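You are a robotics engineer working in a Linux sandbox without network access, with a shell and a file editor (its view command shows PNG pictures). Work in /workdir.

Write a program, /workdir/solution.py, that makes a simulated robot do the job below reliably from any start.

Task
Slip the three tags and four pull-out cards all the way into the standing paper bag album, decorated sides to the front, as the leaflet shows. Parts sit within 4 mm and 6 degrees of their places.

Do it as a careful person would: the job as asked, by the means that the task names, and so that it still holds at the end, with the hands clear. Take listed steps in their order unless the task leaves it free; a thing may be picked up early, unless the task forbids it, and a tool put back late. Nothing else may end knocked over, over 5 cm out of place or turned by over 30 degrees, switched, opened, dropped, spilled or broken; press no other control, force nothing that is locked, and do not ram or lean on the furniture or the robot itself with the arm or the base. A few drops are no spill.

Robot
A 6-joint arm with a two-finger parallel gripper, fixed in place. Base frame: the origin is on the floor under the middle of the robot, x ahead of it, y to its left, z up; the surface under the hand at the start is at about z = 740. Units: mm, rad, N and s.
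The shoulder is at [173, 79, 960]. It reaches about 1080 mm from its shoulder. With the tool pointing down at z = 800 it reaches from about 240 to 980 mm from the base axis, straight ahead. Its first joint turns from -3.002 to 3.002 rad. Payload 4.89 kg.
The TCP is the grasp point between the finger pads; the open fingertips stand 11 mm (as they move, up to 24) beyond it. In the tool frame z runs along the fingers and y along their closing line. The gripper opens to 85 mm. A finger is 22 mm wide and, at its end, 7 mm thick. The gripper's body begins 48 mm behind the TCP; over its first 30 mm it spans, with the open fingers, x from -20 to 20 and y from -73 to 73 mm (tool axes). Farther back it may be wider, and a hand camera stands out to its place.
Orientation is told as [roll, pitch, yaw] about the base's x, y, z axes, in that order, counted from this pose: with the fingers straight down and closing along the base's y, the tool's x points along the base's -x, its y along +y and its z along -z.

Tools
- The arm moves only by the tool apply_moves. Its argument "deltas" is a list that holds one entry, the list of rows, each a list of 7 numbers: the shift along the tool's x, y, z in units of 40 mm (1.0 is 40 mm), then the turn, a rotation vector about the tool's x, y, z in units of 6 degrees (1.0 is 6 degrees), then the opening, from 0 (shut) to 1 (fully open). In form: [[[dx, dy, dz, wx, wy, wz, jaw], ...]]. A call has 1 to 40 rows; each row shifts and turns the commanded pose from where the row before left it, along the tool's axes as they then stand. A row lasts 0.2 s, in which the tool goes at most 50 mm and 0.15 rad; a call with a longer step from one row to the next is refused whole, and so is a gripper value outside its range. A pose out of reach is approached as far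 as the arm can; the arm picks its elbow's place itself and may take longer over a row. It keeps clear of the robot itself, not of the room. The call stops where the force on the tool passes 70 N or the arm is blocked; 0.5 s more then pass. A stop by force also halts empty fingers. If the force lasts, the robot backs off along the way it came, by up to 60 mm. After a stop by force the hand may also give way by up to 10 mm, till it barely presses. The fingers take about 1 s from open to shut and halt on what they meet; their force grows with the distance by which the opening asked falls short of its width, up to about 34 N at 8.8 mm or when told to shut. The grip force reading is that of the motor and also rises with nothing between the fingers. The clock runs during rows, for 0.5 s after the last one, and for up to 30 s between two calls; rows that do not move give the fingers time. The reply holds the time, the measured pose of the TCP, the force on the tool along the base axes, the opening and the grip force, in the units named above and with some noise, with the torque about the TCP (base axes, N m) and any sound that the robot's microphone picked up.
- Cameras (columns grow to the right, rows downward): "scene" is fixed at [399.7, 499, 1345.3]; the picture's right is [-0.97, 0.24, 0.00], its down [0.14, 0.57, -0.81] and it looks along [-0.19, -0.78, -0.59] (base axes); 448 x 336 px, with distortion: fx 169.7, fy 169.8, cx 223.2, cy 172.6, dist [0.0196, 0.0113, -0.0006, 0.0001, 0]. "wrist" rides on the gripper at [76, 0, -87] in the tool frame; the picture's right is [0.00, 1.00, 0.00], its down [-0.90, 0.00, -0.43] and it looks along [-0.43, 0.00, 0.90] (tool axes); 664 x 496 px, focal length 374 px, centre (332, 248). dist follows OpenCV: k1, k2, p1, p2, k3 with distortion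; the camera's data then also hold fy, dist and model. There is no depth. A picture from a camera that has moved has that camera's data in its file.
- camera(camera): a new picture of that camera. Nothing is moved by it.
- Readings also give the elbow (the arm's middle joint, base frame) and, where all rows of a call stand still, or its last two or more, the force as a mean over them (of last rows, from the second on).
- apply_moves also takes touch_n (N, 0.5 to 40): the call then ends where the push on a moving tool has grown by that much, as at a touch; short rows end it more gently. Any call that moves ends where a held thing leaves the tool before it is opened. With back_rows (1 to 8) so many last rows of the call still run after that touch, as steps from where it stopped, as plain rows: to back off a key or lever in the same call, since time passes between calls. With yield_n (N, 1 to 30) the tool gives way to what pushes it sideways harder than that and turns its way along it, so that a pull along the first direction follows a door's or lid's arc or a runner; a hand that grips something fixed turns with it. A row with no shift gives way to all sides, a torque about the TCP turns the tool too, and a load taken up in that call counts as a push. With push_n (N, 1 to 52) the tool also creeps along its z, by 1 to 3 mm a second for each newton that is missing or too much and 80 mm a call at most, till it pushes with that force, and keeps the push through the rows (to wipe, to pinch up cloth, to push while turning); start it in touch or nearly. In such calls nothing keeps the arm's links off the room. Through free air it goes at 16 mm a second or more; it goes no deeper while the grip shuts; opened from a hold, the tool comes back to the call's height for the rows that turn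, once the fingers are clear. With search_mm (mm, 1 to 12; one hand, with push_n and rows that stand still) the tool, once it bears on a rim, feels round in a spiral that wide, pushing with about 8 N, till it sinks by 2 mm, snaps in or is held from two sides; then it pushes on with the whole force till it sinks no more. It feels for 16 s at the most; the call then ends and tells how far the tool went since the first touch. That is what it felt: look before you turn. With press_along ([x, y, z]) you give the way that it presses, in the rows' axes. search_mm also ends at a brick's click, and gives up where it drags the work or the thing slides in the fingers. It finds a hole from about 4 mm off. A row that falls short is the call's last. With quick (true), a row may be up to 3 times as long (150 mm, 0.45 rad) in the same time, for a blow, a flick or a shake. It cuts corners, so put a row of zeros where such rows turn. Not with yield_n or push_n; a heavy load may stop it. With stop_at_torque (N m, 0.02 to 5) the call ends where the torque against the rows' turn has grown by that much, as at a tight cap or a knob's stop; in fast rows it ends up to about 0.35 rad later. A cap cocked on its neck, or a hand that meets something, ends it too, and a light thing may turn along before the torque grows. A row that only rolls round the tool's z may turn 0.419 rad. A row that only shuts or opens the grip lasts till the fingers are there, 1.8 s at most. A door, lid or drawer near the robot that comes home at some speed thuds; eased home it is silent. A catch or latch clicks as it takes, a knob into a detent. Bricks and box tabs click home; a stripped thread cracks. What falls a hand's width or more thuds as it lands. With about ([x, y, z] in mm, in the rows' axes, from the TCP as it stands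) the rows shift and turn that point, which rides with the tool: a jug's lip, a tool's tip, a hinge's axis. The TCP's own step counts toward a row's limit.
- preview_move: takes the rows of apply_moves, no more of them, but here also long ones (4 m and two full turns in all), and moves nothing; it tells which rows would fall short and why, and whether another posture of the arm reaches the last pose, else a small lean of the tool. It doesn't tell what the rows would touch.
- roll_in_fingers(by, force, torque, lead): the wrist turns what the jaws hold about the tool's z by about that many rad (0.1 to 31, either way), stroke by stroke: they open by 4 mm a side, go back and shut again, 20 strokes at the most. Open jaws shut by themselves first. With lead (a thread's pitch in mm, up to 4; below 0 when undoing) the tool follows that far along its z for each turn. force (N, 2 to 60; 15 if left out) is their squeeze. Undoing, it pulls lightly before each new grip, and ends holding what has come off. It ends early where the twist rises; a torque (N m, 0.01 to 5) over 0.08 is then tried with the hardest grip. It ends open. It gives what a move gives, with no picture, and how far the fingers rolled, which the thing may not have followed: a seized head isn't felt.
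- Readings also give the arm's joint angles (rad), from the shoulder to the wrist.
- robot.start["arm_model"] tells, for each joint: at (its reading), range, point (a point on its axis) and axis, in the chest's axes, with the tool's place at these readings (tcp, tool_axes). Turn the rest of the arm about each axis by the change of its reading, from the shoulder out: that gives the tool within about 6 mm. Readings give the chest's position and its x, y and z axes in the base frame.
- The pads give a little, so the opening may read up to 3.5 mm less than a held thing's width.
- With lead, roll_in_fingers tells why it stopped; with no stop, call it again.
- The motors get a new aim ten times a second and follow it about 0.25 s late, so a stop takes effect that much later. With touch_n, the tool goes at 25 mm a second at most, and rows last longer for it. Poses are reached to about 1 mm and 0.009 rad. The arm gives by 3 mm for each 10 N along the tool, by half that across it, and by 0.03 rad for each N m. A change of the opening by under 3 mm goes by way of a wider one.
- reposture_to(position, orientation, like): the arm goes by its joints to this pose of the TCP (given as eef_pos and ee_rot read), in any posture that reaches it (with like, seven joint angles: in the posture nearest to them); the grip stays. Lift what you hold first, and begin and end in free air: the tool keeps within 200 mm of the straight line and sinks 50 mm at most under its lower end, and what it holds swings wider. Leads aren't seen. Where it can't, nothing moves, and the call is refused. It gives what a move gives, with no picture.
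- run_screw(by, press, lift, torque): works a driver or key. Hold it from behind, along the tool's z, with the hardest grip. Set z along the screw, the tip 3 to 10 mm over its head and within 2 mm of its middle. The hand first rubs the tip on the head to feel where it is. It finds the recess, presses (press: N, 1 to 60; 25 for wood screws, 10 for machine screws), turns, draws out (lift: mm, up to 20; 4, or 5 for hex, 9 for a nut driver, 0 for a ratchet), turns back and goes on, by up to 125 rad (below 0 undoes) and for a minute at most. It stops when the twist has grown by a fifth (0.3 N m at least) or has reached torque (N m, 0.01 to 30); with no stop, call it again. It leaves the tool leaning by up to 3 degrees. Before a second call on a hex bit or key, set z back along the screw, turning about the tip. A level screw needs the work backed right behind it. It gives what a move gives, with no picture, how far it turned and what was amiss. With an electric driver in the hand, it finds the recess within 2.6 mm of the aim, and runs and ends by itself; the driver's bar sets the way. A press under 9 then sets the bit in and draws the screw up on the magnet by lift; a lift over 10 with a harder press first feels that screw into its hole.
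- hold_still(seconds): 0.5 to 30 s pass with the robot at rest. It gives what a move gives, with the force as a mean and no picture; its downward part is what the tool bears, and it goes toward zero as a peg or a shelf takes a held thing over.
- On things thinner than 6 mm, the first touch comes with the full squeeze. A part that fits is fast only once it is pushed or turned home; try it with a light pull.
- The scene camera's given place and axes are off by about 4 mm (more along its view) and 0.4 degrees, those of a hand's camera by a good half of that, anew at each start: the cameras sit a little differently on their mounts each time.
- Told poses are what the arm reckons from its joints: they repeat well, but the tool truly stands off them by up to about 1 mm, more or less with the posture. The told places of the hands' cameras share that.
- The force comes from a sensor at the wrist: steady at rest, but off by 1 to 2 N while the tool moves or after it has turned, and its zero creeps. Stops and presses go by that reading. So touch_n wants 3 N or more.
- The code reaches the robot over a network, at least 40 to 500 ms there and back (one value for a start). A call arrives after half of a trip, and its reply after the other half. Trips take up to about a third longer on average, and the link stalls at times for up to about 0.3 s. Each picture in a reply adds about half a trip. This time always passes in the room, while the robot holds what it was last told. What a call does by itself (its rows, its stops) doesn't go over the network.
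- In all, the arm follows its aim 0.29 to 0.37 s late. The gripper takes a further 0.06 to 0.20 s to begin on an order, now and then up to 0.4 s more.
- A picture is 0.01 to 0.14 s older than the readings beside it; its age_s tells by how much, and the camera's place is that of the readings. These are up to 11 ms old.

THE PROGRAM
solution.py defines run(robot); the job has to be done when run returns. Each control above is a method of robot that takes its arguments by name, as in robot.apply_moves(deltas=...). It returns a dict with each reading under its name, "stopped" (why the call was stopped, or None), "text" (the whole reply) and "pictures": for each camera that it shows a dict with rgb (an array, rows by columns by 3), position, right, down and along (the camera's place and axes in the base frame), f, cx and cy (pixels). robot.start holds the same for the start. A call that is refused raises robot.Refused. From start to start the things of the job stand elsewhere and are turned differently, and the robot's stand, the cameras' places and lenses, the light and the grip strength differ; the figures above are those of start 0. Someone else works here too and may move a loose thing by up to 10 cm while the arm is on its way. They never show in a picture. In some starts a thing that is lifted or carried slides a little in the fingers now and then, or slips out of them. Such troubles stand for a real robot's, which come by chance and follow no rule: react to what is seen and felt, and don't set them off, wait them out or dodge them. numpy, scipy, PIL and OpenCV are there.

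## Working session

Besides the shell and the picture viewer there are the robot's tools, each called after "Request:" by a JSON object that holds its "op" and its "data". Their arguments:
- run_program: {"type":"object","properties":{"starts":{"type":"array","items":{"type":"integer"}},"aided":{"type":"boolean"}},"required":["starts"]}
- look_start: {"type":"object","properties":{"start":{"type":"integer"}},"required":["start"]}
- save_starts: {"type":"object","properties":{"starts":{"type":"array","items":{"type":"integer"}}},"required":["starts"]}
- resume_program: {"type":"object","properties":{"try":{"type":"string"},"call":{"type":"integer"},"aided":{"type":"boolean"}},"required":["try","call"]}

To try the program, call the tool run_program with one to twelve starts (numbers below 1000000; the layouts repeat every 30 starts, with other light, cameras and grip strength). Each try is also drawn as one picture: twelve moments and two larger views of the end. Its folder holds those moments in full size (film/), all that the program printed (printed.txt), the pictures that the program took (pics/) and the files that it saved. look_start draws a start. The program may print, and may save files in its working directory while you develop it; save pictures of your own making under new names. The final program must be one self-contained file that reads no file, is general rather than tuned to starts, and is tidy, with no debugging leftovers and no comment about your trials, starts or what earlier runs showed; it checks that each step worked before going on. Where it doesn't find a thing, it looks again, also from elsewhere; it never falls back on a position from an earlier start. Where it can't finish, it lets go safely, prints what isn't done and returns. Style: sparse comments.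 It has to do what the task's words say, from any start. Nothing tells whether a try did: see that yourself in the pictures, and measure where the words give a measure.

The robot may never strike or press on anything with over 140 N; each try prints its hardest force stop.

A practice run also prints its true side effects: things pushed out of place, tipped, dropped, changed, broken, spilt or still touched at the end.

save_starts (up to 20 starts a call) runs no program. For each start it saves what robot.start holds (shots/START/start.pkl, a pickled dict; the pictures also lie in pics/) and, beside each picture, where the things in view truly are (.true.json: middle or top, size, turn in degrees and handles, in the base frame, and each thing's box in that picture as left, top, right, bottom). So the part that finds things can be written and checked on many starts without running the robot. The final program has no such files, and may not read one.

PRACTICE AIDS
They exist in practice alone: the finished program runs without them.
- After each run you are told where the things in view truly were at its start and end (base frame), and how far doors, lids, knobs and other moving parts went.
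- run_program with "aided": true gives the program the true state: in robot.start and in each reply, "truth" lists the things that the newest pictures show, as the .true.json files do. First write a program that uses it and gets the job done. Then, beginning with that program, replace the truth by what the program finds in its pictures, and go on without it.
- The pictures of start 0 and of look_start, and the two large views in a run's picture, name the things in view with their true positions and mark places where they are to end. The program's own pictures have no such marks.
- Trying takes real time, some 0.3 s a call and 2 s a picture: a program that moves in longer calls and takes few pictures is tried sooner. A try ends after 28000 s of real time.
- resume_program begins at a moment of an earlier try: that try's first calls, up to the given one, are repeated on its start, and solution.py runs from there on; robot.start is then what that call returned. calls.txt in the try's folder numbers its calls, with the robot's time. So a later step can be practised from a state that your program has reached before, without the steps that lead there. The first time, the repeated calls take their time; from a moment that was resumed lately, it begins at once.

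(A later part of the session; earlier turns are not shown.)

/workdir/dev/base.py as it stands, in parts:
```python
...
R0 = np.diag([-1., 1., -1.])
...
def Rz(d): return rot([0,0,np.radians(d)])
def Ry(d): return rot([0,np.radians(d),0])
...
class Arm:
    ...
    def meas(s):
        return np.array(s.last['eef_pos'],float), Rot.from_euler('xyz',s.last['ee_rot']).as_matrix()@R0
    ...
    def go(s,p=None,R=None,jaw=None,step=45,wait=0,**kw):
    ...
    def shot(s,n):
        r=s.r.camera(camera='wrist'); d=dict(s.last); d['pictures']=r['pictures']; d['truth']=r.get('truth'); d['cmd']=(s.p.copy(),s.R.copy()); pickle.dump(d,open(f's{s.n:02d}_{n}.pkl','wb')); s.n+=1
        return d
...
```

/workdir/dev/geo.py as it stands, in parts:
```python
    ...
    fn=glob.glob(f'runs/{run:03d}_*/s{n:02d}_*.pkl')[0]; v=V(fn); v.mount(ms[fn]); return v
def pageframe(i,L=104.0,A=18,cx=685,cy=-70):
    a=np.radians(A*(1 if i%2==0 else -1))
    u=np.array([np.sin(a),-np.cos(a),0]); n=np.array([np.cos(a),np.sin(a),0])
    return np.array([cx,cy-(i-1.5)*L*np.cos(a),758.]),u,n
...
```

View /tmp/m2.png

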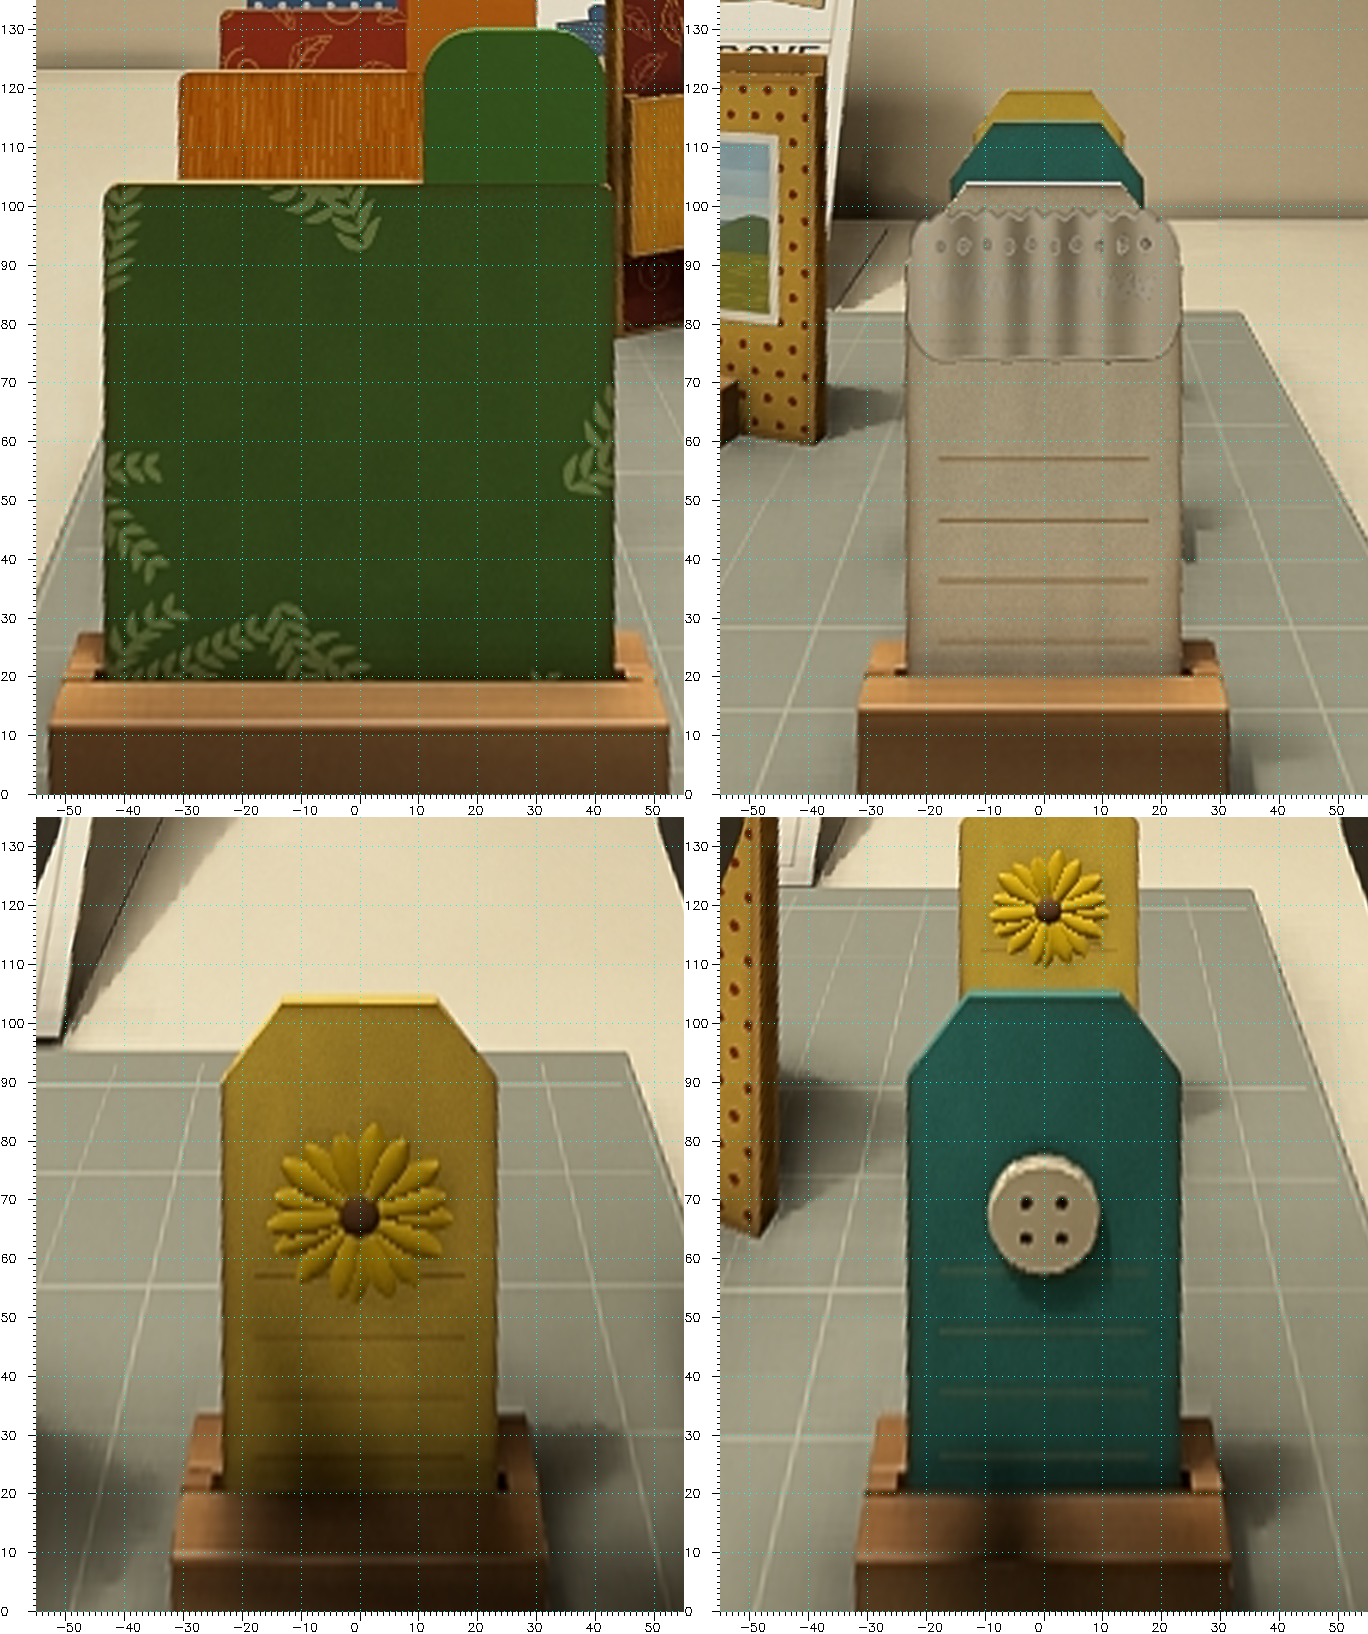

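```bash
cd /workdir; sed -i 's/L=104.0,/L=104.65,/' dev/geo.py; cat dev/base.py > solution.py; cat >> solution.py <<'EOF'
Z=np.array([0,0,1.])
def pageframe(B,i,L=104.65,A=18):
    a=np.radians(A*(1 if i%2==0 else -1))
    u=np.array([np.sin(a),-np.cos(a),0]); n=np.array([np.cos(a),np.sin(a),0])
    return B+np.array([55,-(i-1.5)*L*np.cos(a),0]),u,n,np.degrees(a)
ITEMS=[('lace',0,-95),('daisy',1,55),('button',2,-20),('floral',0,31),('fern',1,-105),('dotted',2,99),('striped',3,-37)]
def run(robot):
    a=Arm(robot); shot=a.shot
    np.set_printoptions(suppress=True,precision=2)
    sg=1 if int(robot.start['eef_pos'][0]/5)%2 else -1
    print('side',sg)
    a.go([600,-70,1050],R0); d=shot('over')
    T={t['name'].split()[0]:t for t in d['truth']}
    B=np.array([*T['pocket']['centre'][:2],758.])
    def info(tag,name,d=None):
        r=d or a.last
        t=[t for t in (r.get('truth') or []) if t['name'].startswith(name)]
        extra=[l for l in a.last['text'].split('\n') if l.split(':')[0] not in ('time','eef_pos','ee_rot','force','mean force','wrist_torque','opening','grip_force','joint angles','elbow','chest position','chest axes',"joints allow a turn about the tool's z of")]
        print(f'{a.last["time"]:6.1f}',name,tag,'cmd',a.p,'err',a.meas()[0]-a.p,Rot.from_matrix(a.meas()[1]@a.R.T).as_rotvec()*1e3,'F',a.last['force'],'open',a.last['opening'],a.last['grip_force'],[(np.array(x['centre'])-a.meas()[0])@a.R for x in t],[(x['yaw'],x['tilt'],x['foot_top_z']) for x in t],extra)
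    for k,(name,pg,x) in enumerate(ITEMS):
        tag=k<3
        H,gu,dep=(104,0,16) if tag else (130,26.5,15)
        L=H-dep+24
        S=B+[x-(0.6 if tag else 0),-265 if tag else 275,0]
        G=S+[0,-gu,L]; R=Rz(90*sg)@R0
        a.go([*G[:2],758+200],R,jaw=0.3); info('above',name,shot(name+'_above'))
        a.go(G,step=20); info('at',name,shot(name+'_at'))
        a.go(jaw=0,wait=1); info('shut',name,shot(name+'_shut'))
        a.go(G+Z*30,step=10); info('out',name)
        a.go(G+Z*145,step=30); info('up',name,shot(name+'_up'))
        o,u,n,an=pageframe(B,pg); R=Rz(90*sg+an)@R0
        o=o+u*(gu+(-19 if tag else 0))+Z*L
        n0,n1,top,floor=(-8,-5.6,76,33) if tag else (-0.9,0,110,5)
        a.go(o+n*n0+Z*145,R,step=30); info('over',name)
        a.go(o+n*n0+Z*122,R,step=10); info('over2',name,shot(name+'_over'))
        a.go(o+n*n0+Z*(top+3),touch_n=3,step=4); info('low',name)
        a.go(o+n*n1+Z*(top+3)); info('low2',name,shot(name+'_low'))
        a.go(o+n*n1+Z*(top-7),touch_n=3,step=1.5); info('in',name)
        if not a.last['stopped']:
            a.go(o+n*n1+Z*(floor+6),touch_n=4,step=5); info('in2',name)
        if not a.last['stopped']:
            a.go(o+n*n1+Z*(floor-5),touch_n=3,step=1); info('floor',name,shot(name+'_floor'))
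        a.go(jaw=0.12,wait=1); info('open',name)
        a.go(a.p+Z*50,step=15); info('left',name,shot(name+'_left'))
    a.go([560,B[1],1000],Ry(-15)@R0,jaw=1); shot('end')
EOF
```

```text
(no output)
```

Request:
{"op": "run_program", "data": {"starts": [29,3], "aided": true}}

```text
start 29: the program ran to its end; ended at 259 s after 158 calls; force stops 0; side effects: none; picture: runs/007_start29/film.png
truly, at the start (base frame, mm): floral pull-out middle [661.0, 205.0, 823.0], turned -90.0 degrees; fern pull-out middle [525.0, 205.0, 823.0], turned -90.0 degrees; dotted pull-out middle [729.0, 205.0, 823.0], turned -90.0 degrees; striped pull-out middle [593.0, 205.0, 823.0], turned -90.0 degrees; lace bookmark middle [533.0, -335.0, 810.0], turned -90.0 degrees; daisy bookmark middle [683.0, -335.0, 810.0], turned -90.0 degrees; button bookmark middle [609.0, -335.0, 810.0], turned -90.0 degrees; zigzag bag album middle [683.0, -70.0, 816.0], turned -90.0 degrees; pocket project board middle [630.0, -70.0, 759.0], turned -90.0 degrees; album pocket leaflet middle [910.0, -23.0, 873.0], turned -90.0 degrees
truly, at the end (base frame, mm): floral pull-out middle [684.0, 79.0, 827.0], turned -72.0 degrees; fern pull-out middle [685.0, -19.0, 827.0], turned -107.0 degrees; dotted pull-out middle [684.0, -120.0, 827.0], turned -72.0 degrees; striped pull-out middle [684.0, -219.0, 827.0], turned -108.0 degrees; lace bookmark middle [672.0, 94.0, 842.0], turned -72.0 degrees; daisy bookmark middle [685.0, -1.0, 842.0], turned -108.0 degrees; button bookmark middle [673.0, -104.0, 842.0], turned -72.0 degrees; zigzag bag album middle [683.0, -70.0, 816.0], turned -90.0 degrees; pocket project board middle [630.0, -70.0, 759.0], turned -90.0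 degrees; album pocket leaflet middle [910.0, -23.0, 873.0], turned -90.0 degrees
93.  178.5 897. ] err [-0.1 -0.2  0. ] [-0.  -2.  -0.2] F [0.1, -0.3, 0.9] open 1.5 28.5 [array([26.7,  0.1, 74. ])] [(-90.0, 90, [758.0, 888.0])] []
 227.1 striped out cmd [593.  178.5 927. ] err [-0.7 -0.3 -0.2] [-0.  -0.  -0.2] F [-0.2, -0.3, 0.1] open 1.5 28.1 [array([26.8, -0.3, 73.8])] [(-90.0, 90, [788.0, 918.0])] []
 228.9 striped up cmd [ 593.   178.5 1042. ] err [-0.6 -0.5 -0.2] [-0.  -0.  -0.2] F [-0.5, -0.4, 0.3] open 1.5 28.1 [array([27. , -0.4, 73.8])] [(-90.0, 90, [903.0, 1033.0])] []
 233.6 striped over cmd [ 675.96 -244.22 1042.  ] err [-1.36 -0.58  0.5 ] [-3.45 -4.13 -2.04] F [-0.6, -0.6, 1.1] open 1.5 28.3 [array([27.13,  0.02, 73.5 ])] [(-108.0, 90, [903.0, 1034.0])] []
 235.2 striped over2 cmd [ 675.96 -244.22 1019.  ] err [-1.36 -0.48 -0.3 ] [-3.45 -4.13 -2.04] F [-0.6, -0.7, 1.3] open 1.5 27.5 [array([27.04,  0.05, 73.7 ])] [(-108.0, 90, [880.0, 1010.0])] []
 237.4 striped low cmd [ 675.96 -244.22 1010.  ] err [-1.26 -0.68 -0.2 ] [-3.45 -4.13 -2.04] F [-0.3, 0.1, 0.0] open 1.5 28.2 [array([27.2 , -0.11, 73.8 ])] [(-108.0, 90, [871.0, 1001.0])] []
 238.6 striped low2 cmd [ 676.81 -244.5  1010.  ] err [-1.11  0.1  -0.1 ] [-3.45 -4.13 -2.04] F [-0.3, -0.1, -0.2] open 1.5 28.9 [array([26.72,  0.04, 73.9 ])] [(-108.0, 90, [871.0, 1001.0])] []
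 241.6 striped in cmd [ 676.81 -244.5  1000.  ] err [-1.11  0.2   0.3 ] [-3.12 -6.35 -1.04] F [0.1, 0.0, 0.1] open 1.5 27.6 [array([26.63,  0.08, 74.3 ])] [(-108.0, 90, [861.0, 992.0])] []
 246.5 striped in2 cmd [ 676.81 -244.5   908.  ] err [-0.71 -0.4   0.9 ] [-3.45 -4.13 -2.04] F [0.0, -0.1, -0.4] open 1.5 27.9 [array([27.07, -0.49, 73.9 ])] [(-108.0, 90, [770.0, 900.0])] []
STOP stopped in row 11: the force on the tool changed by as much as was asked; the commanded pose now lies on the row's line, as far along as the tool got
 249.5 striped floor cmd [ 676.5 -244.9  900.8] err [0. 0. 0.] [0. 0. 0.] F [0.2, -0.1, 0.3] open 1.5 27.8 [array([27.1 , -1.29, 73.74])] [(-108.0, 90, [762.0, 892.0])] ["stopped in row 11: the force on the tool changed by as much as was asked; the commanded pose now lies on the row's line, as far along as the tool got"]
 251.6 striped open cmd [ 676.5 -244.9  900.8] err [0. 0. 0.] [0. 0. 0.] F [0.4, -0.1, -0.1] open 9.9 0.0 [array([27.1 , -1.29, 73.74])] [(-108.0, 90, [762.0, 892.0])] []
 253.5 striped left cmd [ 676.5 -244.9  950.8] err [-0.3  0.2  0.3] [-0.62 -1.9   0.  ] F [0.3, -0.1, -0.7] open 9.9 0.0 [array([ 27.1 ,  -1.2 , 124.04])] [(-108.0, 90, [762.0, 892.0])] []

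start 3: the program ran to its end; ended at 198 s after 158 calls; force stops 0; side effects: none; picture: runs/007_start3/film.png
truly, at the start (base frame, mm): floral pull-out middle [661.0, 205.0, 823.0], turned -90.0 degrees; fern pull-out middle [525.0, 205.0, 823.0], turned -90.0 degrees; dotted pull-out middle [729.0, 205.0, 823.0], turned -90.0 degrees; striped pull-out middle [593.0, 205.0, 823.0], turned -90.0 degrees; lace bookmark middle [533.0, -335.0, 810.0], turned -90.0 degrees; daisy bookmark middle [684.0, -335.0, 810.0], turned -90.0 degrees; button bookmark middle [609.0, -335.0, 810.0], turned -90.0 degrees; zigzag bag album middle [683.0, -70.0, 816.0], turned -90.0 degrees; pocket project board middle [630.0, -70.0, 759.0], turned -90.0 degrees; album pocket leaflet middle [913.0, -101.0, 873.0], turned -89.0 degrees
truly, at the end (base frame, mm): floral pull-out middle [685.0, 80.0, 827.0], turned -72.0 degrees; fern pull-out middle [685.0, -20.0, 827.0], turned -108.0 degrees; dotted pull-out middle [684.0, -120.0, 827.0], turned -72.0 degrees; striped pull-out middle [685.0, -219.0, 827.0], turned -108.0 degrees; lace bookmark middle [672.0, 95.0, 842.0], turned -72.0 degrees; daisy bookmark middle [684.0, 0.0, 842.0], turned -108.0 degrees; button bookmark middle [672.0, -104.0, 842.0], turned -72.0 degrees; zigzag bag album middle [683.0, -70.0, 816.0], turned -90.0 degrees; pocket project board middle [630.0, -70.0, 759.0], turned -90.0 degrees; album pocket leaflet middle [913.0, -101.0, 873.0], turned -89.0 degrees
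171.4 striped shut cmd [593.  178.5 897. ] err [ 0.3  0.1 -0.4] [-5.  -0.   1.8] F [-0.2, -0.1, 0.6] open 1.5 22.7 [array([26.4, -0.3, 73.6])] [(-90.0, 90, [758.0, 888.0])] []
 172.8 striped out cmd [593.  178.5 927. ] err [ 0.1  0.4 -0.6] [-5.  -0.   1.8] F [0.0, 0.2, -0.3] open 1.5 23.2 [array([26.1, -0.1, 73.4])] [(-90.0, 90, [788.0, 918.0])] []
 174.3 striped up cmd [ 593.   178.5 1042. ] err [-0.1  0.1 -0.8] [-5.  -0.   1.8] F [0.1, 0.7, -0.5] open 1.5 23.6 [array([26.4,  0.1, 73.2])] [(-90.0, 90, [903.0, 1033.0])] []
 178.1 striped over cmd [ 675.96 -244.22 1042.  ] err [0.14 0.12 0.2 ] [-0.93 -2.85 -0.04] F [-0.3, 0.7, 0.6] open 1.5 23.4 [array([26.62,  0.71, 73.2 ])] [(-108.0, 90, [904.0, 1034.0])] []
 179.4 striped over2 cmd [ 675.96 -244.22 1019.  ] err [0.34 0.12 0.2 ] [-0.62 -1.9  -0.04] F [-0.3, 0.5, 1.2] open 1.5 22.9 [array([26.25, -0.43, 73.2 ])] [(-108.0, 90, [880.0, 1011.0])] []
 180.8 striped low cmd [ 675.96 -244.22 1010.  ] err [0.04 0.32 0.4 ] [-0.62 -1.9  -0.04] F [0.2, -0.3, 0.0] open 1.5 23.7 [array([26.15, -0.09, 73.4 ])] [(-108.0, 90, [872.0, 1002.0])] []
 181.7 striped low2 cmd [ 676.81 -244.5  1010.  ] err [-0.31 -0.4   0.4 ] [-0.62 -1.9  -0.04] F [0.2, 0.1, 0.2] open 1.5 22.9 [array([27.26,  0.08, 73.4 ])] [(-108.0, 90, [872.0, 1002.0])] []
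 184.0 striped in cmd [ 676.81 -244.5  1000.  ] err [-0.21 -0.3   0.7 ] [-0.62 -1.9  -0.04] F [0.3, 0.1, -0.2] open 1.5 23.0 [array([26.18,  0.33, 73.7 ])] [(-108.0, 90, [862.0, 992.0])] []
 188.5 striped in2 cmd [ 676.81 -244.5   908.  ] err [-0.11 -0.5   0.9 ] [-0.62 -1.9  -0.04] F [-0.2, 0.2, -0.7] open 1.5 23.2 [array([27.29, -0.14, 73.9 ])] [(-108.0, 90, [770.0, 901.0])] []
STOP stopped in row 11: the force on the tool changed by as much as was asked; the commanded pose now lies on the row's line, as far along as the tool got
 191.2 striped floor cmd [ 676.8 -244.9  900.5] err [0. 0. 0.] [0. 0. 0.] F [0.3, 0.4, 0.4] open 1.5 23.0 [array([27.17, -0.35, 73.5 ])] [(-108.0, 90, [762.0, 892.0])] ["stopped in row 11: the force on the tool changed by as much as was asked; the commanded pose now lies on the row's line, as far along as the tool got"]
 193.0 striped open cmd [ 676.8 -244.9  900.5] err [0. 0. 0.] [0. 0. 0.] F [0.2, 0.2, 0.4] open 9.9 0.0 [array([27.17, -0.35, 73.5 ])] [(-108.0, 90, [762.0, 892.0])] []
 194.5 striped left cmd [ 676.8 -244.9  950.5] err [-0.4  0.4  0.6] [0. 0. 0.] F [-0.3, -0.6, -0.4] open 9.9 0.1 [array([ 26.91,   0.05, 124.1 ])] [(-108.0, 90, [762.0, 892.0])] []
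```

```bash
cd /workdir; head -1 runs/007_start3/printed.txt; head -60 runs/007_start29/printed.txt | grep -v STOP | cut -c1-210 | sed 's/cmd \[[^]]*\]//; s/array//'
```

```text
side -1
side -1
   5.3 lace above  err [-0.1 -0.2 -0.3] [ 4.   -2.   -0.21] F [-2.3, -2.2, 4.7] open 25.3 0.0 [([  0.2,  -1.3, 147.7])] [(-90.0, 91, [758.0, 862.0])] []
   7.9 lace at  err [ 0.3 -0.3 -0.5] [ 4.   -2.    1.79] F [-2.4, -2.9, 4.9] open 25.3 0.1 [([ 0.3, -1.7, 59.5])] [(-90.0, 91, [758.0, 862.0])] []
  10.5 lace shut  err [ 0.1 -0.2 -0.5] [ 4.   -2.    1.79] F [-2.3, -2.6, 5.0] open 3.5 30.4 [([ 0.2, -0.5, 59.5])] [(-90.0, 90, [758.0, 862.0])] []
  12.7 lace out  err [-0.1  0.1 -0.5] [ 4.   -2.    1.79] F [-2.2, -2.7, 4.2] open 3.5 30.6 [([-0.1, -0.3, 59.5])] [(-90.0, 90, [788.0, 892.0])] []
  14.6 lace up  err [-0.2  0.4 -1. ] [ 4.   -2.    1.79] F [-2.4, -2.5, 4.5] open 3.5 30.6 [([-0.4, -0.2, 59. ])] [(-90.0, 90, [902.0, 1007.0])] []
  19.3 lace over  err [ 0.18  0.31 -0.8 ] [-2.52  1.28 -0.36] F [-2.3, -2.6, 4.0] open 3.5 30.2 [([-0.28,  0.22, 59.2 ])] [(-72.0, 90, [903.0, 1007.0])] []
  21.0 lace over2  err [ 0.08  0.01 -0.8 ] [-0.62  1.9  -0.36] F [-1.9, -2.2, 4.0] open 3.5 30.2 [([-0.03,  0.41, 59.2 ])] [(-72.0, 90, [880.0, 984.0])] []
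  24.8 lace low  err [ 0.38 -0.09 -0.8 ] [-0.62  1.9  -0.36] F [-0.4, 0.0, -0.1] open 3.5 29.9 [([ 0.16,  0.16, 59.2 ])] [(-72.0, 90, [837.0, 941.0])] []
  26.0 lace low2  err [ 0.2  -0.13 -0.5 ] [-3.14  3.19 -0.37] F [-0.5, 0.2, 0.2] open 3.5 30.7 [([-0.48, -0.15, 59.5 ])] [(-72.0, 90, [837.0, 941.0])] []
  29.0 lace in  err [ 0.2  -0.13 -0.4 ] [-0.62  1.9  -0.36] F [0.0, 0.0, -0.1] open 3.5 30.7 [([-0.48, -0.15, 59.6 ])] [(-72.0, 90, [827.0, 931.0])] []
  31.3 lace in2  err [ 0.2  -0.23 -0.1 ] [-0.62  1.9  -0.36] F [-0.1, -0.1, -0.3] open 3.5 30.7 [([-0.38, -0.12, 59.9 ])] [(-72.0, 90, [797.0, 901.0])] []
  34.0 lace floor  err [0. 0. 0.] [0. 0. 0.] F [0.2, 0.1, 0.1] open 3.5 31.1 [([-0.35, -0.42, 59.8 ])] [(-72.0, 90, [790.0, 894.0])] ["stopped in row 9: the force on the tool changed
  36.3 lace open  err [0. 0. 0.] [0. 0. 0.] F [0.2, 0.1, 0.0] open 9.9 0.1 [([-0.04, -1.37, 59.8 ])] [(-72.0, 92, [790.0, 894.0])] []
  38.1 lace left  err [-0.6 -0.1 -0.1] [-1.9  -0.62 -0.  ] F [0.1, 0.2, -0.5] open 9.9 0.1 [([ -0.78,  -1.92, 109.7 ])] [(-72.0, 92, [790.0, 894.0])] []
  41.7 daisy above  err [-0.8 -0.3 -0.5] [ 1.99 -5.   -3.21] F [-0.4, 0.0, 0.6] open 26.0 0.0 [([  0.3,  -0.6, 147.5])] [(-90.0, 91, [758.0, 862.0])] []
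  44.3 daisy at  err [-0.6 -0.2 -0.2] [-0.  -2.  -3.2] F [-0.3, -0.5, 0.8] open 26.0 0.0 [([ 0.2, -0.8, 59.8])] [(-90.0, 91, [758.0, 862.0])] []
  46.9 daisy shut  err [-0.5 -0.2 -0.2] [-0.01 -5.   -3.2 ] F [0.2, 0.0, 0.7] open 1.5 28.3 [([ 0.2,  0.1, 59.8])] [(-90.0, 91, [758.0, 862.0])] []
  49.1 daisy out  err [-0.3 -0.1 -0.8] [-0.  -2.  -3.2] F [-0.2, -0.2, 0.0] open 1.5 27.9 [([ 0.1, -1.1, 60.2])] [(-90.0, 90, [787.0, 891.0])] []
  50.9 daisy up  err [-1.6 -0.2 -0.7] [ 1.  -2.  -3.2] F [-0.5, -0.4, 0.7] open 1.5 27.7 [([ 0.2,  0.2, 59.3])] [(-90.0, 90, [903.0, 1007.0])] []
  54.9 daisy over  err [-0.36 -0.21 -0.6 ] [-1.9   0.62  1.96] F [-1.1, -1.1, 1.2] open 1.5 28.1 [([-0.37, -0.83, 59.4 ])] [(-108.0, 90, [902.0, 1007.0])] []
  56.5 daisy over2  err [-0.36 -0.11 -0.4 ] [-1.9   0.62  1.96] F [-0.7, -0.4, 1.4] open 1.5 28.0 [([-0.47, -0.79, 59.6 ])] [(-108.0, 90, [880.0, 984.0])] []
  60.3 daisy low  err [-0.46 -0.11 -0.3 ] [-1.9   0.62  1.96] F [0.3, -0.3, -0.3] open 1.5 27.8 [([ 0.51, -1.01, 59.7 ])] [(-108.0, 90, [837.0, 941.0])] []
  61.5 daisy low2  err [-0.45 -0.26 -0.1 ] [-1.9   0.62  1.96] F [0.0, 0.0, -0.1] open 1.5 28.4 [([ 0.33, -1.26, 59.9 ])] [(-108.0, 90, [837.0, 941.0])] []
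  64.5 daisy in  err [-0.05 -0.36 -0.2 ] [-1.9   0.62  1.96] F [0.0, 0.1, 0.1] open 1.5 27.7 [([ 0.61, -0.72, 59.8 ])] [(-108.0, 90, [827.0, 931.0])] []
  66.8 daisy in2  err [-0.05 -0.26 -0.1 ] [-1.9   0.62  1.96] F [-0.1, -0.2, -0.4] open 1.5 27.9 [([ 0.51, -0.69, 59.9 ])] [(-108.0, 90, [797.0, 901.0])] []
  69.6 daisy floor  err [0. 0. 0.] [0. 0. 0.] F [0.3, -0.2, 0.9] open 1.5 28.0 [([ 0.89, -0.88, 59.8 ])] [(-108.0, 90, [790.0, 894.0])] ["stopped in row 10: the force on the tool cha
  71.8 daisy open  err [0. 0. 0.] [0. 0. 0.] F [0.4, -0.1, 0.2] open 9.9 0.0 [([ 0.58, -1.83, 59.8 ])] [(-108.0, 91, [790.0, 894.0])] []
  73.6 daisy left  err [-0.2  0.5 -0.3] [0. 0. 0.] F [-0.3, 0.2, -0.3] open 9.9 0.1 [([  0.26,  -1.49, 109.5 ])] [(-108.0, 91, [790.0, 894.0])] []
  77.8 button above  err [-0.9  1.9 -0.8] [-2.03 -6.99 -7.2 ] F [0.6, 0.4, -0.9] open 26.0 0.0 [([ -1.9,   0.5, 147.2])] [(-90.0, 90, [758.0, 862.0])] []
  81.3 button at  err [-1.5  0.6 -1.1] [-2.03 -6.99 -7.2 ] F [0.3, 0.5, -0.5] open 26.0 0.0 [([-0.6,  1.1, 58.9])] [(-90.0, 90, [758.0, 862.0])] []
  83.8 button shut  err [-1.1  0.9 -1.1] [-0.02 -8.   -5.2 ] F [1.6, 0.5, -0.5] open 1.5 28.4 [([-0.9, -0.3, 58.9])] [(-90.0, 91, [758.0, 862.0])] []
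  86.0 button out  err [-1.1  0.9 -0.6] [-2.03 -6.99 -7.2 ] F [0.5, 0.7, -1.3] open 1.5 27.8 [([-0.9, -1.3, 58.4])] [(-90.0, 90, [789.0, 893.0])] []
  87.9 button up  err [-1.6  0.9 -0.5] [-2.03 -6.99 -7.2 ] F [0.6, 0.4, -1.3] open 1.5 28.2 [([-0.9, -0.8, 59.5])] [(-90.0, 90, [903.0, 1007.0])] []
  91.1 button over  err [-0.62  0.27 -0.5 ] [ 3.81  1.23 -5.36] F [0.9, 0.9, -1.5] open 1.5 28.2 [([-0.77, -1.2 , 58.5 ])] [(-72.0, 90, [904.0, 1008.0])] []
  92.7 button over2  err [-0.92  0.27 -0.5 ] [ 3.81  1.23 -5.36] F [0.9, 0.8, -1.4] open 1.5 28.4 [([-0.86, -0.91, 58.5 ])] [(-72.0, 90, [881.0, 985.0])] []
  96.5 button low  err [-0.52  0.27 -0.7 ] [ 3.81  1.23 -5.36] F [-0.1, 0.0, 0.1] open 1.5 27.7 [([-0.74, -1.29, 59.3 ])] [(-72.0, 90, [837.0, 942.0])] []
  97.8 button low2  err [-0.9  -0.08 -0.6 ] [ 3.81  1.23 -5.36] F [-0.2, -0.1, -0.2] open 1.5 28.0 [([-0.2 , -1.01, 59.4 ])] [(-72.0, 90, [837.0, 942.0])] []
 100.8 button in  err [-0.2   0.32 -0.1 ] [ 3.81  1.23 -5.36] F [-0.2, 0.2, 0.3] open 1.5 28.7 [([-0.67, -0.85, 58.9 ])] [(-72.0, 90, [828.0, 932.0])] []
 103.0 button in2  err [-0.2   0.02 -0.4 ] [ 3.81  1.23 -5.36] F [0.3, 0.0, -0.2] open 1.5 28.1 [([-0.39, -0.76, 58.6 ])] [(-72.0, 90, [798.0, 902.0])] []
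 106.2 button floor  err [0. 0. 0.] [0. 0. 0.] F [0.3, -0.4, 0.7] open 1.5 27.9 [([-0.34, -0.98, 58.8 ])] [(-72.0, 90, [790.0, 894.0])] ["stopped in row 11: the force on the tool 
 108.5 button open  err [-0.7  0.   0.3] [0. 0. 0.] F [-0.2, -0.2, -0.2] open 9.9 0.1 [([-0.25, -1.26, 59.1 ])] [(-72.0, 91, [790.0, 894.0])] []
 110.4 button left  err [-0.8  0.3  0.4] [0. 0. 0.] F [-0.2, -0.2, -0.3] open 9.9 0.0 [([ -0.77,  -1.26, 109.2 ])] [(-72.0, 91, [790.0, 894.0])] []
 113.5 floral above  err [-1.6  1.1 -0.5] [-4.99 -5.01  3.81] F [-0.2, -0.3, 0.8] open 26.0 0.1 [([ 25.4,   1.6, 134.5])] [(-90.0, 90, [758.0, 888.0])] []
 115.8 floral at  err [-0.9  0.7 -0.5] [-2.  -2.  -0.2] F [-0.3, -0.7, 0.7] open 26.0 0.1 [([25.8,  0.9, 73.5])] [(-90.0, 90, [758.0, 888.0])] []
 118.4 floral shut  err [-0.8  0.7 -0.3] [-2.01 -6.   -2.2 ] F [0.4, -0.8, 0.6] open 1.5 28.2 [([25.8,  0.8, 73.7])] [(-90.0, 90, [758.0, 888.0])] []
 120.6 floral out  err [-1.3  0.7 -0.6] [-2.  -4.  -0.2] F [-0.7, -0.8, 0.2] open 1.5 28.1 [([25.8, -0.7, 73.4])] [(-90.0, 90, [788.0, 918.0])] []
 122.5 floral up  err [-1.7  0.5 -0.6] [-2.  -2.  -0.2] F [-0.8, -0.9, 0.5] open 1.5 27.9 [([26. , -0.3, 73.4])] [(-90.0, 90, [903.0, 1033.0])] []
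 125.1 floral over  err [-1.23  1.19  0.2 ] [ 1.24 -3.8  -0.36] F [-0.1, -0.2, -0.4] open 1.5 27.5 [([25.33, -0.29, 73.2 ])] [(-72.0, 90, [904.0, 1034.0])] []
 126.7 floral over2  err [-0.93  0.49 -0.3 ] [-0.67 -4.42 -1.36] F [0.0, -0.6, 0.1] open 1.5 28.0 [([26.09, -0.36, 73.7 ])] [(-72.0, 90, [880.0, 1010.0])] []
 128.9 floral low  err [-1.03  0.49  0.  ] [-0.67 -4.42 -1.36] F [-0.3, 0.0, -0.1] open 1.5 27.9 [([26.06, -0.26, 74.  ])] [(-72.0, 90, [871.0, 1001.0])] []
 130.2 floral low2  err [-0.99  0.51  0.1 ] [-0.67 -4.42 -1.36] F [-0.3, -0.1, -0.2] open 1.5 28.0 [([25.74, -0.26, 74.1 ])] [(-72.0, 90, [871.0, 1001.0])] []
 133.2 floral in  err [-0.69  0.71 -0.4 ] [ 1.23 -3.81 -1.36] F [0.8, 0.1, 0.4] open 1.5 27.7 [([25.64, -0.61, 73.6 ])] [(-72.0, 90, [861.0, 991.0])] []
 138.0 floral in2  err [-0.19  0.81  0.8 ] [-0.67 -4.42 -1.36] F [0.2, 0.3, -0.1] open 1.5 28.6 [([25.39, -0.16, 73.8 ])] [(-72.0, 90, [770.0, 900.0])] []
 141.0 floral floor  err [0. 0. 0.] [0. 0. 0.] F [0.1, -0.2, -0.1] open 1.5 27.9 [([26.14, -0.72, 73.65])] [(-72.0, 90, [762.0, 892.0])] ["stopped in row 11: the force on the tool ch
 143.4 floral open  err [0.1 0.  0. ] [0. 0. 0.] F [-0.3, -0.3, -0.1] open 9.9 0.1 [([26.17, -0.81, 73.65])] [(-72.0, 90, [762.0, 892.0])] []
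```

View /workdir/runs/007_start29/film.png

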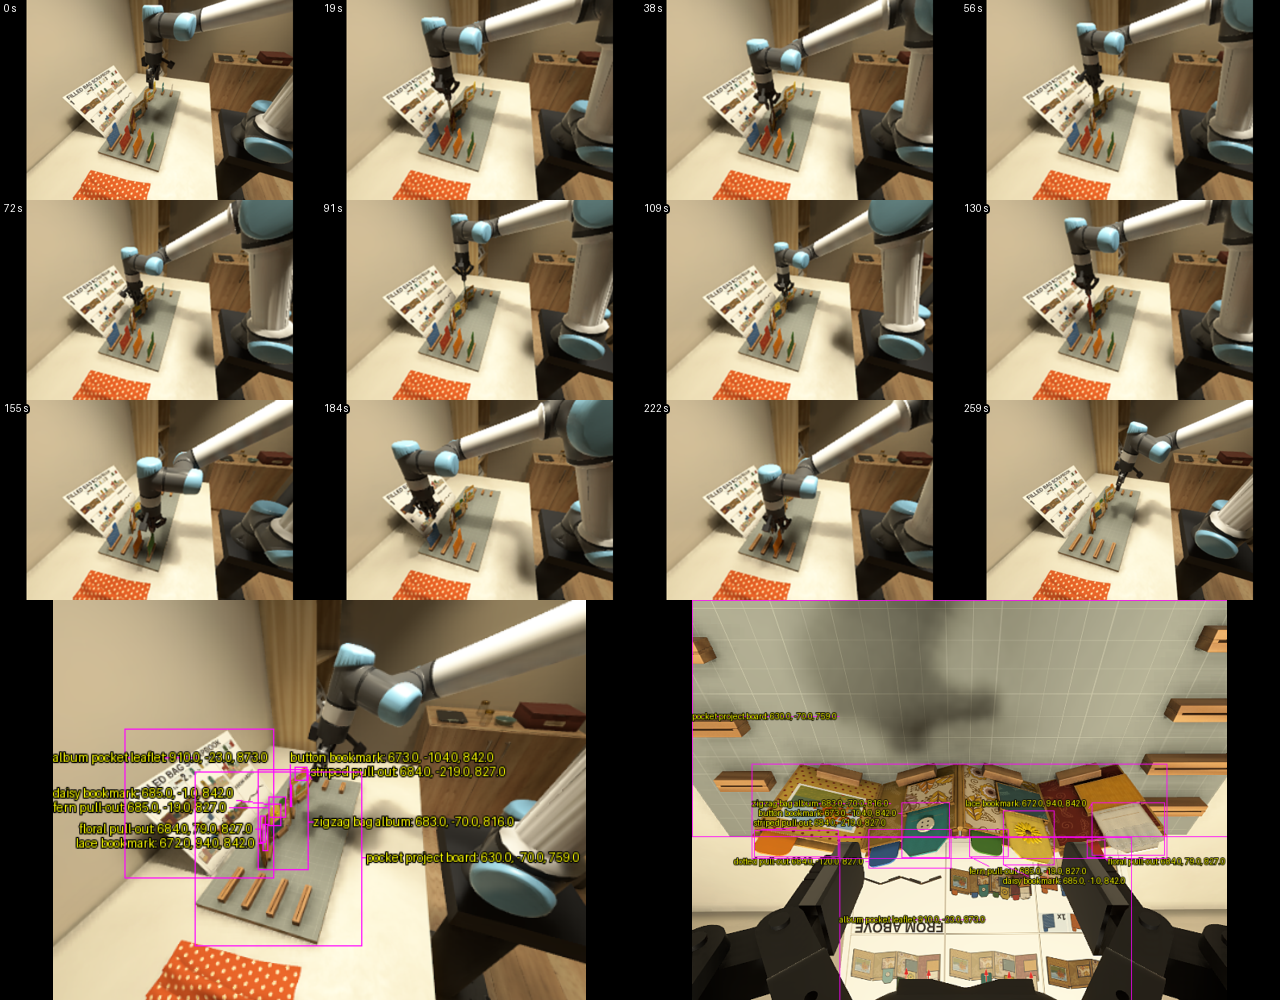

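Request:
{"op": "run_program", "data": {"starts": [0,1,2,4,5,6,7,8,9,10,11,18], "aided": true}}

```text
start 0: the program ran to its end; ended at 204 s after 155 calls; force stops 0; side effects: none; picture: runs/008_start0/film.png
truly, at the start (base frame, mm): floral pull-out middle [661.0, 205.0, 823.0], turned -90.0 degrees; fern pull-out middle [525.0, 205.0, 823.0], turned -90.0 degrees; dotted pull-out middle [729.0, 205.0, 823.0], turned -90.0 degrees; striped pull-out middle [593.0, 205.0, 823.0], turned -90.0 degrees; lace bookmark middle [533.0, -335.0, 810.0], turned -90.0 degrees; daisy bookmark middle [684.0, -335.0, 810.0], turned -90.0 degrees; button bookmark middle [609.0, -335.0, 810.0], turned -90.0 degrees
truly, at the end (base frame, mm): floral pull-out middle [685.0, 81.0, 827.0], turned -72.0 degrees; fern pull-out middle [685.0, -19.0, 827.0], turned -108.0 degrees; dotted pull-out middle [685.0, -120.0, 827.0], turned -72.0 degrees; striped pull-out middle [684.0, -220.0, 827.0], turned -108.0 degrees; lace bookmark middle [672.0, 95.0, 842.0], turned -72.0 degrees; daisy bookmark middle [684.0, 1.0, 842.0], turned -108.0 degrees; button bookmark middle [672.0, -104.0, 842.0], turned -72.0 degrees; zigzag bag album middle [683.0, -70.0, 816.0], turned -90.0 degrees; pocket project board middle [630.0, -70.0, 759.0], turned -90.0 degrees; album pocket leaflet middle [920.0, -72.0, 873.0], turned -91.0 degrees
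78.5 897. ] err [ 0.1  0.3 -0.2] [-2.01 -2.99 -5.2 ] F [-0.7, 0.5, 0.5] open 1.8 26.7 [array([26.2, -0.1, 73.8])] [(-90.0, 90, [758.0, 888.0])] []
 177.9 striped out cmd [593.  178.5 927. ] err [-0.4  0.2 -0.5] [-2.   -0.99 -5.2 ] F [-0.8, 0.0, 0.1] open 1.8 26.6 [array([26.3,  0.4, 73.5])] [(-90.0, 90, [788.0, 918.0])] []
 179.5 striped up cmd [ 593.   178.5 1042. ] err [-0.7  0.3 -1. ] [-2.   -0.99 -5.2 ] F [-0.8, 0.4, -0.4] open 1.8 27.4 [array([26.2, -0.3, 74. ])] [(-90.0, 90, [902.0, 1032.0])] []
 183.5 striped over cmd [ 675.96 -244.22 1042.  ] err [-1.26 -0.38  0.5 ] [-6.66  2.16  1.96] F [-0.7, 0.5, 0.6] open 1.8 26.8 [array([25.65, -0.66, 73.5 ])] [(-108.0, 89, [903.0, 1034.0])] []
 184.8 striped over2 cmd [ 675.96 -244.22 1019.  ] err [-0.86 -0.08  0.1 ] [-6.66  2.15  2.96] F [-0.9, 0.1, 0.5] open 1.8 27.3 [array([26.19, -1.26, 74.1 ])] [(-108.0, 89, [880.0, 1010.0])] []
 186.4 striped low cmd [ 675.96 -244.22 1010.  ] err [-0.86 -0.08  0.7 ] [-6.66  2.15  2.96] F [0.1, 0.2, -0.3] open 1.8 25.9 [array([26.19, -1.26, 73.7 ])] [(-108.0, 89, [871.0, 1002.0])] []
 187.4 striped low2 cmd [ 676.81 -244.5  1010.  ] err [-1.01  0.2   0.2 ] [-6.66  2.15  2.96] F [-0.2, 0.5, 0.0] open 1.8 26.9 [array([26.29, -0.97, 73.2 ])] [(-108.0, 89, [871.0, 1002.0])] []
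 189.8 striped in cmd [ 676.81 -244.5  1000.  ] err [-0.51 -0.3   0.1 ] [-6.66  2.16  1.96] F [0.4, -0.3, -0.4] open 1.8 26.9 [array([25.97, -0.34, 74.1 ])] [(-108.0, 90, [861.0, 991.0])] []
 194.4 striped in2 cmd [ 676.81 -244.5   908.  ] err [-1.21 -0.5   1.2 ] [-7.28  0.25  1.96] F [0.8, -0.1, -0.7] open 1.8 27.4 [array([26.37,  0.26, 74.2 ])] [(-108.0, 90, [770.0, 900.0])] []
STOP stopped in row 10: the force on the tool changed by as much as was asked; the commanded pose now lies on the row's line, as far along as the tool got
 197.1 striped floor cmd [ 676.1 -245.1  901.1] err [0. 0. 0.] [0. 0. 0.] F [0.1, 0.1, 0.7] open 1.8 26.8 [array([26.68, -0.19, 73.97])] [(-108.0, 90, [762.0, 892.0])] ["stopped in row 10: the force on the tool changed by as much as was asked; the commanded pose now lies on the row's line, as far along as the tool got"]
 198.7 striped open cmd [ 676.1 -245.1  901.1] err [0. 0. 0.] [0. 0. 0.] F [0.1, 0.3, 0.5] open 10.1 0.0 [array([26.68, -0.19, 73.97])] [(-108.0, 90, [762.0, 892.0])] []
 200.4 striped left cmd [ 676.1 -245.1  951.1] err [-0.4  0.3  0. ] [-0.61 -1.9   0.01] F [-0.1, -0.2, -0.2] open 10.1 0.0 [array([ 26.77,   0.28, 123.97])] [(-108.0, 90, [762.0, 892.0])] []

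start 1: the program ran to its end; ended at 236 s after 158 calls; force stops 0; side effects: none; picture: runs/008_start1/film.png
truly, at the start (base frame, mm): floral pull-out middle [661.0, 205.0, 823.0], turned -90.0 degrees; fern pull-out middle [525.0, 205.0, 823.0], turned -90.0 degrees; dotted pull-out middle [729.0, 205.0, 823.0], turned -90.0 degrees; striped pull-out middle [593.0, 205.0, 823.0], turned -90.0 degrees; lace bookmark middle [533.0, -335.0, 810.0], turned -90.0 degrees; daisy bookmark middle [683.0, -335.0, 810.0], turned -90.0 degrees; button bookmark middle [609.0, -335.0, 810.0], turned -90.0 degrees; zigzag bag album middle [683.0, -70.0, 816.0], turned -90.0 degrees; cloth middle [624.0, 433.0, 746.0], its own corners [[486.0, 535.0, 743.0], [485.0, 328.0, 745.0], [775.0, 353.0, 741.0], [762.0, 491.0, 741.0]], 59% lying open; pocket project board middle [630.0, -70.0, 759.0], turned -90.0 degrees
truly, at the end (base frame, mm): floral pull-out middle [684.0, 79.0, 827.0], turned -72.0 degrees; fern pull-out middle [685.0, -20.0, 827.0], turned -107.0 degrees; dotted pull-out middle [684.0, -120.0, 827.0], turned -72.0 degrees; striped pull-out middle [685.0, -219.0, 827.0], turned -107.0 degrees; lace bookmark middle [672.0, 95.0, 842.0], turned -72.0 degrees; daisy bookmark middle [685.0, 1.0, 842.0], turned -108.0 degrees; button bookmark middle [672.0, -105.0, 842.0], turned -72.0 degrees; zigzag bag album middle [683.0, -70.0, 816.0], turned -90.0 degrees; pocket project board middle [630.0, -70.0, 759.0], turned -90.0 degrees; album pocket leaflet middle [910.0, -96.0, 873.0], turned -91.0 degrees
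78.5 897. ] err [-0.6  0.  -0.4] [-4.01 -2.99 -4.2 ] F [0.5, 0.0, -0.5] open 1.6 25.0 [array([26.5,  0.6, 73.6])] [(-90.0, 90, [758.0, 888.0])] []
 206.4 striped out cmd [593.  178.5 927. ] err [-1.1  0.1 -0.5] [-3.   0.  -2.2] F [-0.1, -0.1, -0.6] open 1.6 24.9 [array([26.4,  0.1, 73.5])] [(-90.0, 90, [788.0, 918.0])] []
 208.2 striped up cmd [ 593.   178.5 1042. ] err [-1.3  0.1 -0.9] [-3.   0.  -2.2] F [0.3, 0.0, -0.6] open 1.6 24.9 [array([26.4,  0.3, 73.1])] [(-90.0, 90, [903.0, 1033.0])] []
 212.5 striped over cmd [ 675.96 -244.22 1042.  ] err [-0.66  0.12  0.6 ] [-0.61 -1.9   3.96] F [0.1, -0.3, -0.7] open 1.6 25.3 [array([26.56,  0.52, 73.6 ])] [(-107.0, 90, [904.0, 1034.0])] []
 214.0 striped over2 cmd [ 675.96 -244.22 1019.  ] err [-0.46  0.22  0.5 ] [-0.61 -1.9   3.96] F [0.3, -0.1, -0.4] open 1.6 24.5 [array([26.4 ,  0.36, 73.5 ])] [(-107.0, 90, [881.0, 1011.0])] []
 215.8 striped low cmd [ 675.96 -244.22 1010.  ] err [-0.56  0.32  0.4 ] [-0.61 -1.9   3.96] F [0.3, 0.1, -0.1] open 1.6 25.7 [array([26.34,  0.48, 73.4 ])] [(-107.0, 90, [871.0, 1002.0])] []
 216.9 striped low2 cmd [ 676.81 -244.5  1010.  ] err [-0.31  0.8   0.1 ] [-0.61 -1.9   3.96] F [0.1, -0.2, -0.4] open 1.6 24.5 [array([26.12,  0.45, 73.1 ])] [(-107.0, 90, [871.0, 1002.0])] []
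 219.7 striped in cmd [ 676.81 -244.5  1000.  ] err [-0.31  0.4   0.2 ] [-0.61 -1.9   3.96] F [0.3, 0.8, 0.0] open 1.6 25.2 [array([26.5 ,  0.33, 73.2 ])] [(-107.0, 90, [862.0, 992.0])] []
 224.5 striped in2 cmd [ 676.81 -244.5   908.  ] err [0.29 0.1  0.8 ] [-0.61 -1.9   3.96] F [0.0, -0.4, -0.4] open 1.6 24.9 [array([26.6 , -0.34, 73.8 ])] [(-107.0, 90, [770.0, 900.0])] []
STOP stopped in row 11: the force on the tool changed by as much as was asked; the commanded pose now lies on the row's line, as far along as the tool got
 227.6 striped floor cmd [ 677.1 -244.5  900.7] err [0. 0. 0.] [0. 0. 0.] F [0.0, 0.2, 0.4] open 1.6 24.7 [array([26.69, -0.41, 73.7 ])] [(-107.0, 90, [762.0, 892.0])] ["stopped in row 11: the force on the tool changed by as much as was asked; the commanded pose now lies on the row's line, as far along as the tool got"]
 229.9 striped open cmd [ 677.1 -244.5  900.7] err [ 0.  -0.1  0. ] [0. 0. 0.] F [-0.2, 0.2, -0.2] open 10.1 0.1 [array([26.79, -0.44, 73.7 ])] [(-107.0, 90, [762.0, 892.0])] []
 231.6 striped left cmd [ 677.1 -244.5  950.7] err [-0.6  0.2  0.4] [-0.31 -0.95 -0.  ] F [0.1, -0.1, -0.5] open 10.1 0.1 [array([ 26.69,   0.12, 124.1 ])] [(-107.0, 90, [762.0, 892.0])] []

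start 2: the program ran to its end; ended at 203 s after 158 calls; force stops 0; side effects: none; picture: runs/008_start2/film.png
truly, at the start (base frame, mm): floral pull-out middle [711.0, 155.0, 823.0], turned -90.0 degrees; fern pull-out middle [575.0, 155.0, 823.0], turned -90.0 degrees; dotted pull-out middle [779.0, 155.0, 823.0], turned -90.0 degrees; striped pull-out middle [643.0, 155.0, 823.0], turned -90.0 degrees; lace bookmark middle [583.0, -385.0, 810.0], turned -90.0 degrees; daisy bookmark middle [734.0, -385.0, 810.0], turned -90.0 degrees; button bookmark middle [659.0, -385.0, 810.0], turned -90.0 degrees; zigzag bag album middle [733.0, -120.0, 816.0], turned -90.0 degrees; pocket project board middle [680.0, -120.0, 759.0], turned -90.0 degrees
truly, at the end (base frame, mm): fern pull-out middle [734.0, -70.0, 827.0], turned -108.0 degrees; dotted pull-out middle [734.0, -169.0, 827.0], turned -72.0 degrees; striped pull-out middle [735.0, -269.0, 827.0], turned -108.0 degrees; lace bookmark middle [723.0, 45.0, 842.0], turned -72.0 degrees; daisy bookmark middle [734.0, -49.0, 842.0], turned -108.0 degrees; button bookmark middle [722.0, -154.0, 842.0], turned -72.0 degrees; zigzag bag album middle [733.0, -120.0, 816.0], turned -90.0 degrees; pocket project board middle [680.0, -120.0, 759.0], turned -90.0 degrees; album pocket leaflet middle [970.0, -77.0, 873.0], turned -88.0 degrees
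643.  128.5 897. ] err [-0.4 -0.6 -0.2] [-2.  -0.   2.8] F [0.6, -1.2, 1.2] open 1.6 33.1 [array([27.1,  0.4, 73.8])] [(-90.0, 90, [758.0, 888.0])] []
 177.3 striped out cmd [643.  128.5 927. ] err [-0.9  0.4 -0.4] [-2.  -0.   2.8] F [0.4, -0.7, 0.4] open 1.6 32.9 [array([27.1, -0.1, 73.6])] [(-90.0, 90, [788.0, 918.0])] []
 178.8 striped up cmd [ 643.   128.5 1042. ] err [-1.2 -0.1 -0.2] [-2.  -0.   2.8] F [0.9, -1.1, 0.3] open 1.6 32.7 [array([27.6, -0.8, 73.8])] [(-90.0, 90, [903.0, 1033.0])] []
 182.8 striped over cmd [ 725.96 -294.22 1042.  ] err [-0.36 -0.28 -0.5 ] [-0.62 -1.9  -1.04] F [0.2, -1.9, 1.8] open 1.6 32.7 [array([26.85,  0.11, 73.5 ])] [(-108.0, 90, [903.0, 1033.0])] []
 184.1 striped over2 cmd [ 725.96 -294.22 1019.  ] err [-0.26 -0.68 -0.7 ] [-0.62 -1.9  -0.04] F [0.7, -1.7, 1.9] open 1.6 32.8 [array([27.2 , -0.11, 73.3 ])] [(-108.0, 90, [880.0, 1010.0])] []
 185.5 striped low cmd [ 725.96 -294.22 1010.  ] err [-0.16 -0.68 -0.1 ] [-0.62 -1.9  -0.04] F [0.5, -0.3, 0.0] open 1.6 33.1 [array([27.17, -0.2 , 73.9 ])] [(-108.0, 90, [871.0, 1001.0])] []
 186.4 striped low2 cmd [ 726.81 -294.5  1010.  ] err [-0.21  0.4  -0.3 ] [-0.62 -1.9  -0.04] F [0.4, 0.4, -0.3] open 1.6 32.6 [array([27.42, -0.08, 73.7 ])] [(-108.0, 90, [871.0, 1001.0])] []
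 188.7 striped in cmd [ 726.81 -294.5  1000.  ] err [-0.01 -0.4  -0.3 ] [-0.62 -1.9  -0.04] F [-1.1, -0.1, -0.3] open 1.6 33.4 [array([27.17, -0.2 , 73.7 ])] [(-108.0, 90, [861.0, 991.0])] []
 193.2 striped in2 cmd [ 726.81 -294.5   908.  ] err [ 0.29 -0.4   1.1 ] [-1.24 -3.8  -0.04] F [0.9, -0.3, 1.1] open 1.6 32.7 [array([27.07, -0.49, 74.1 ])] [(-108.0, 90, [770.0, 900.0])] []
STOP stopped in row 11: the force on the tool changed by as much as was asked; the commanded pose now lies on the row's line, as far along as the tool got
 196.2 striped floor cmd [ 726.8 -294.7  900.6] err [0. 0. 0.] [0. 0. 0.] F [0.2, -0.1, -0.5] open 1.6 33.0 [array([26.98, -0.29, 73.6 ])] [(-108.0, 90, [762.0, 892.0])] ["stopped in row 11: the force on the tool changed by as much as was asked; the commanded pose now lies on the row's line, as far along as the tool got"]
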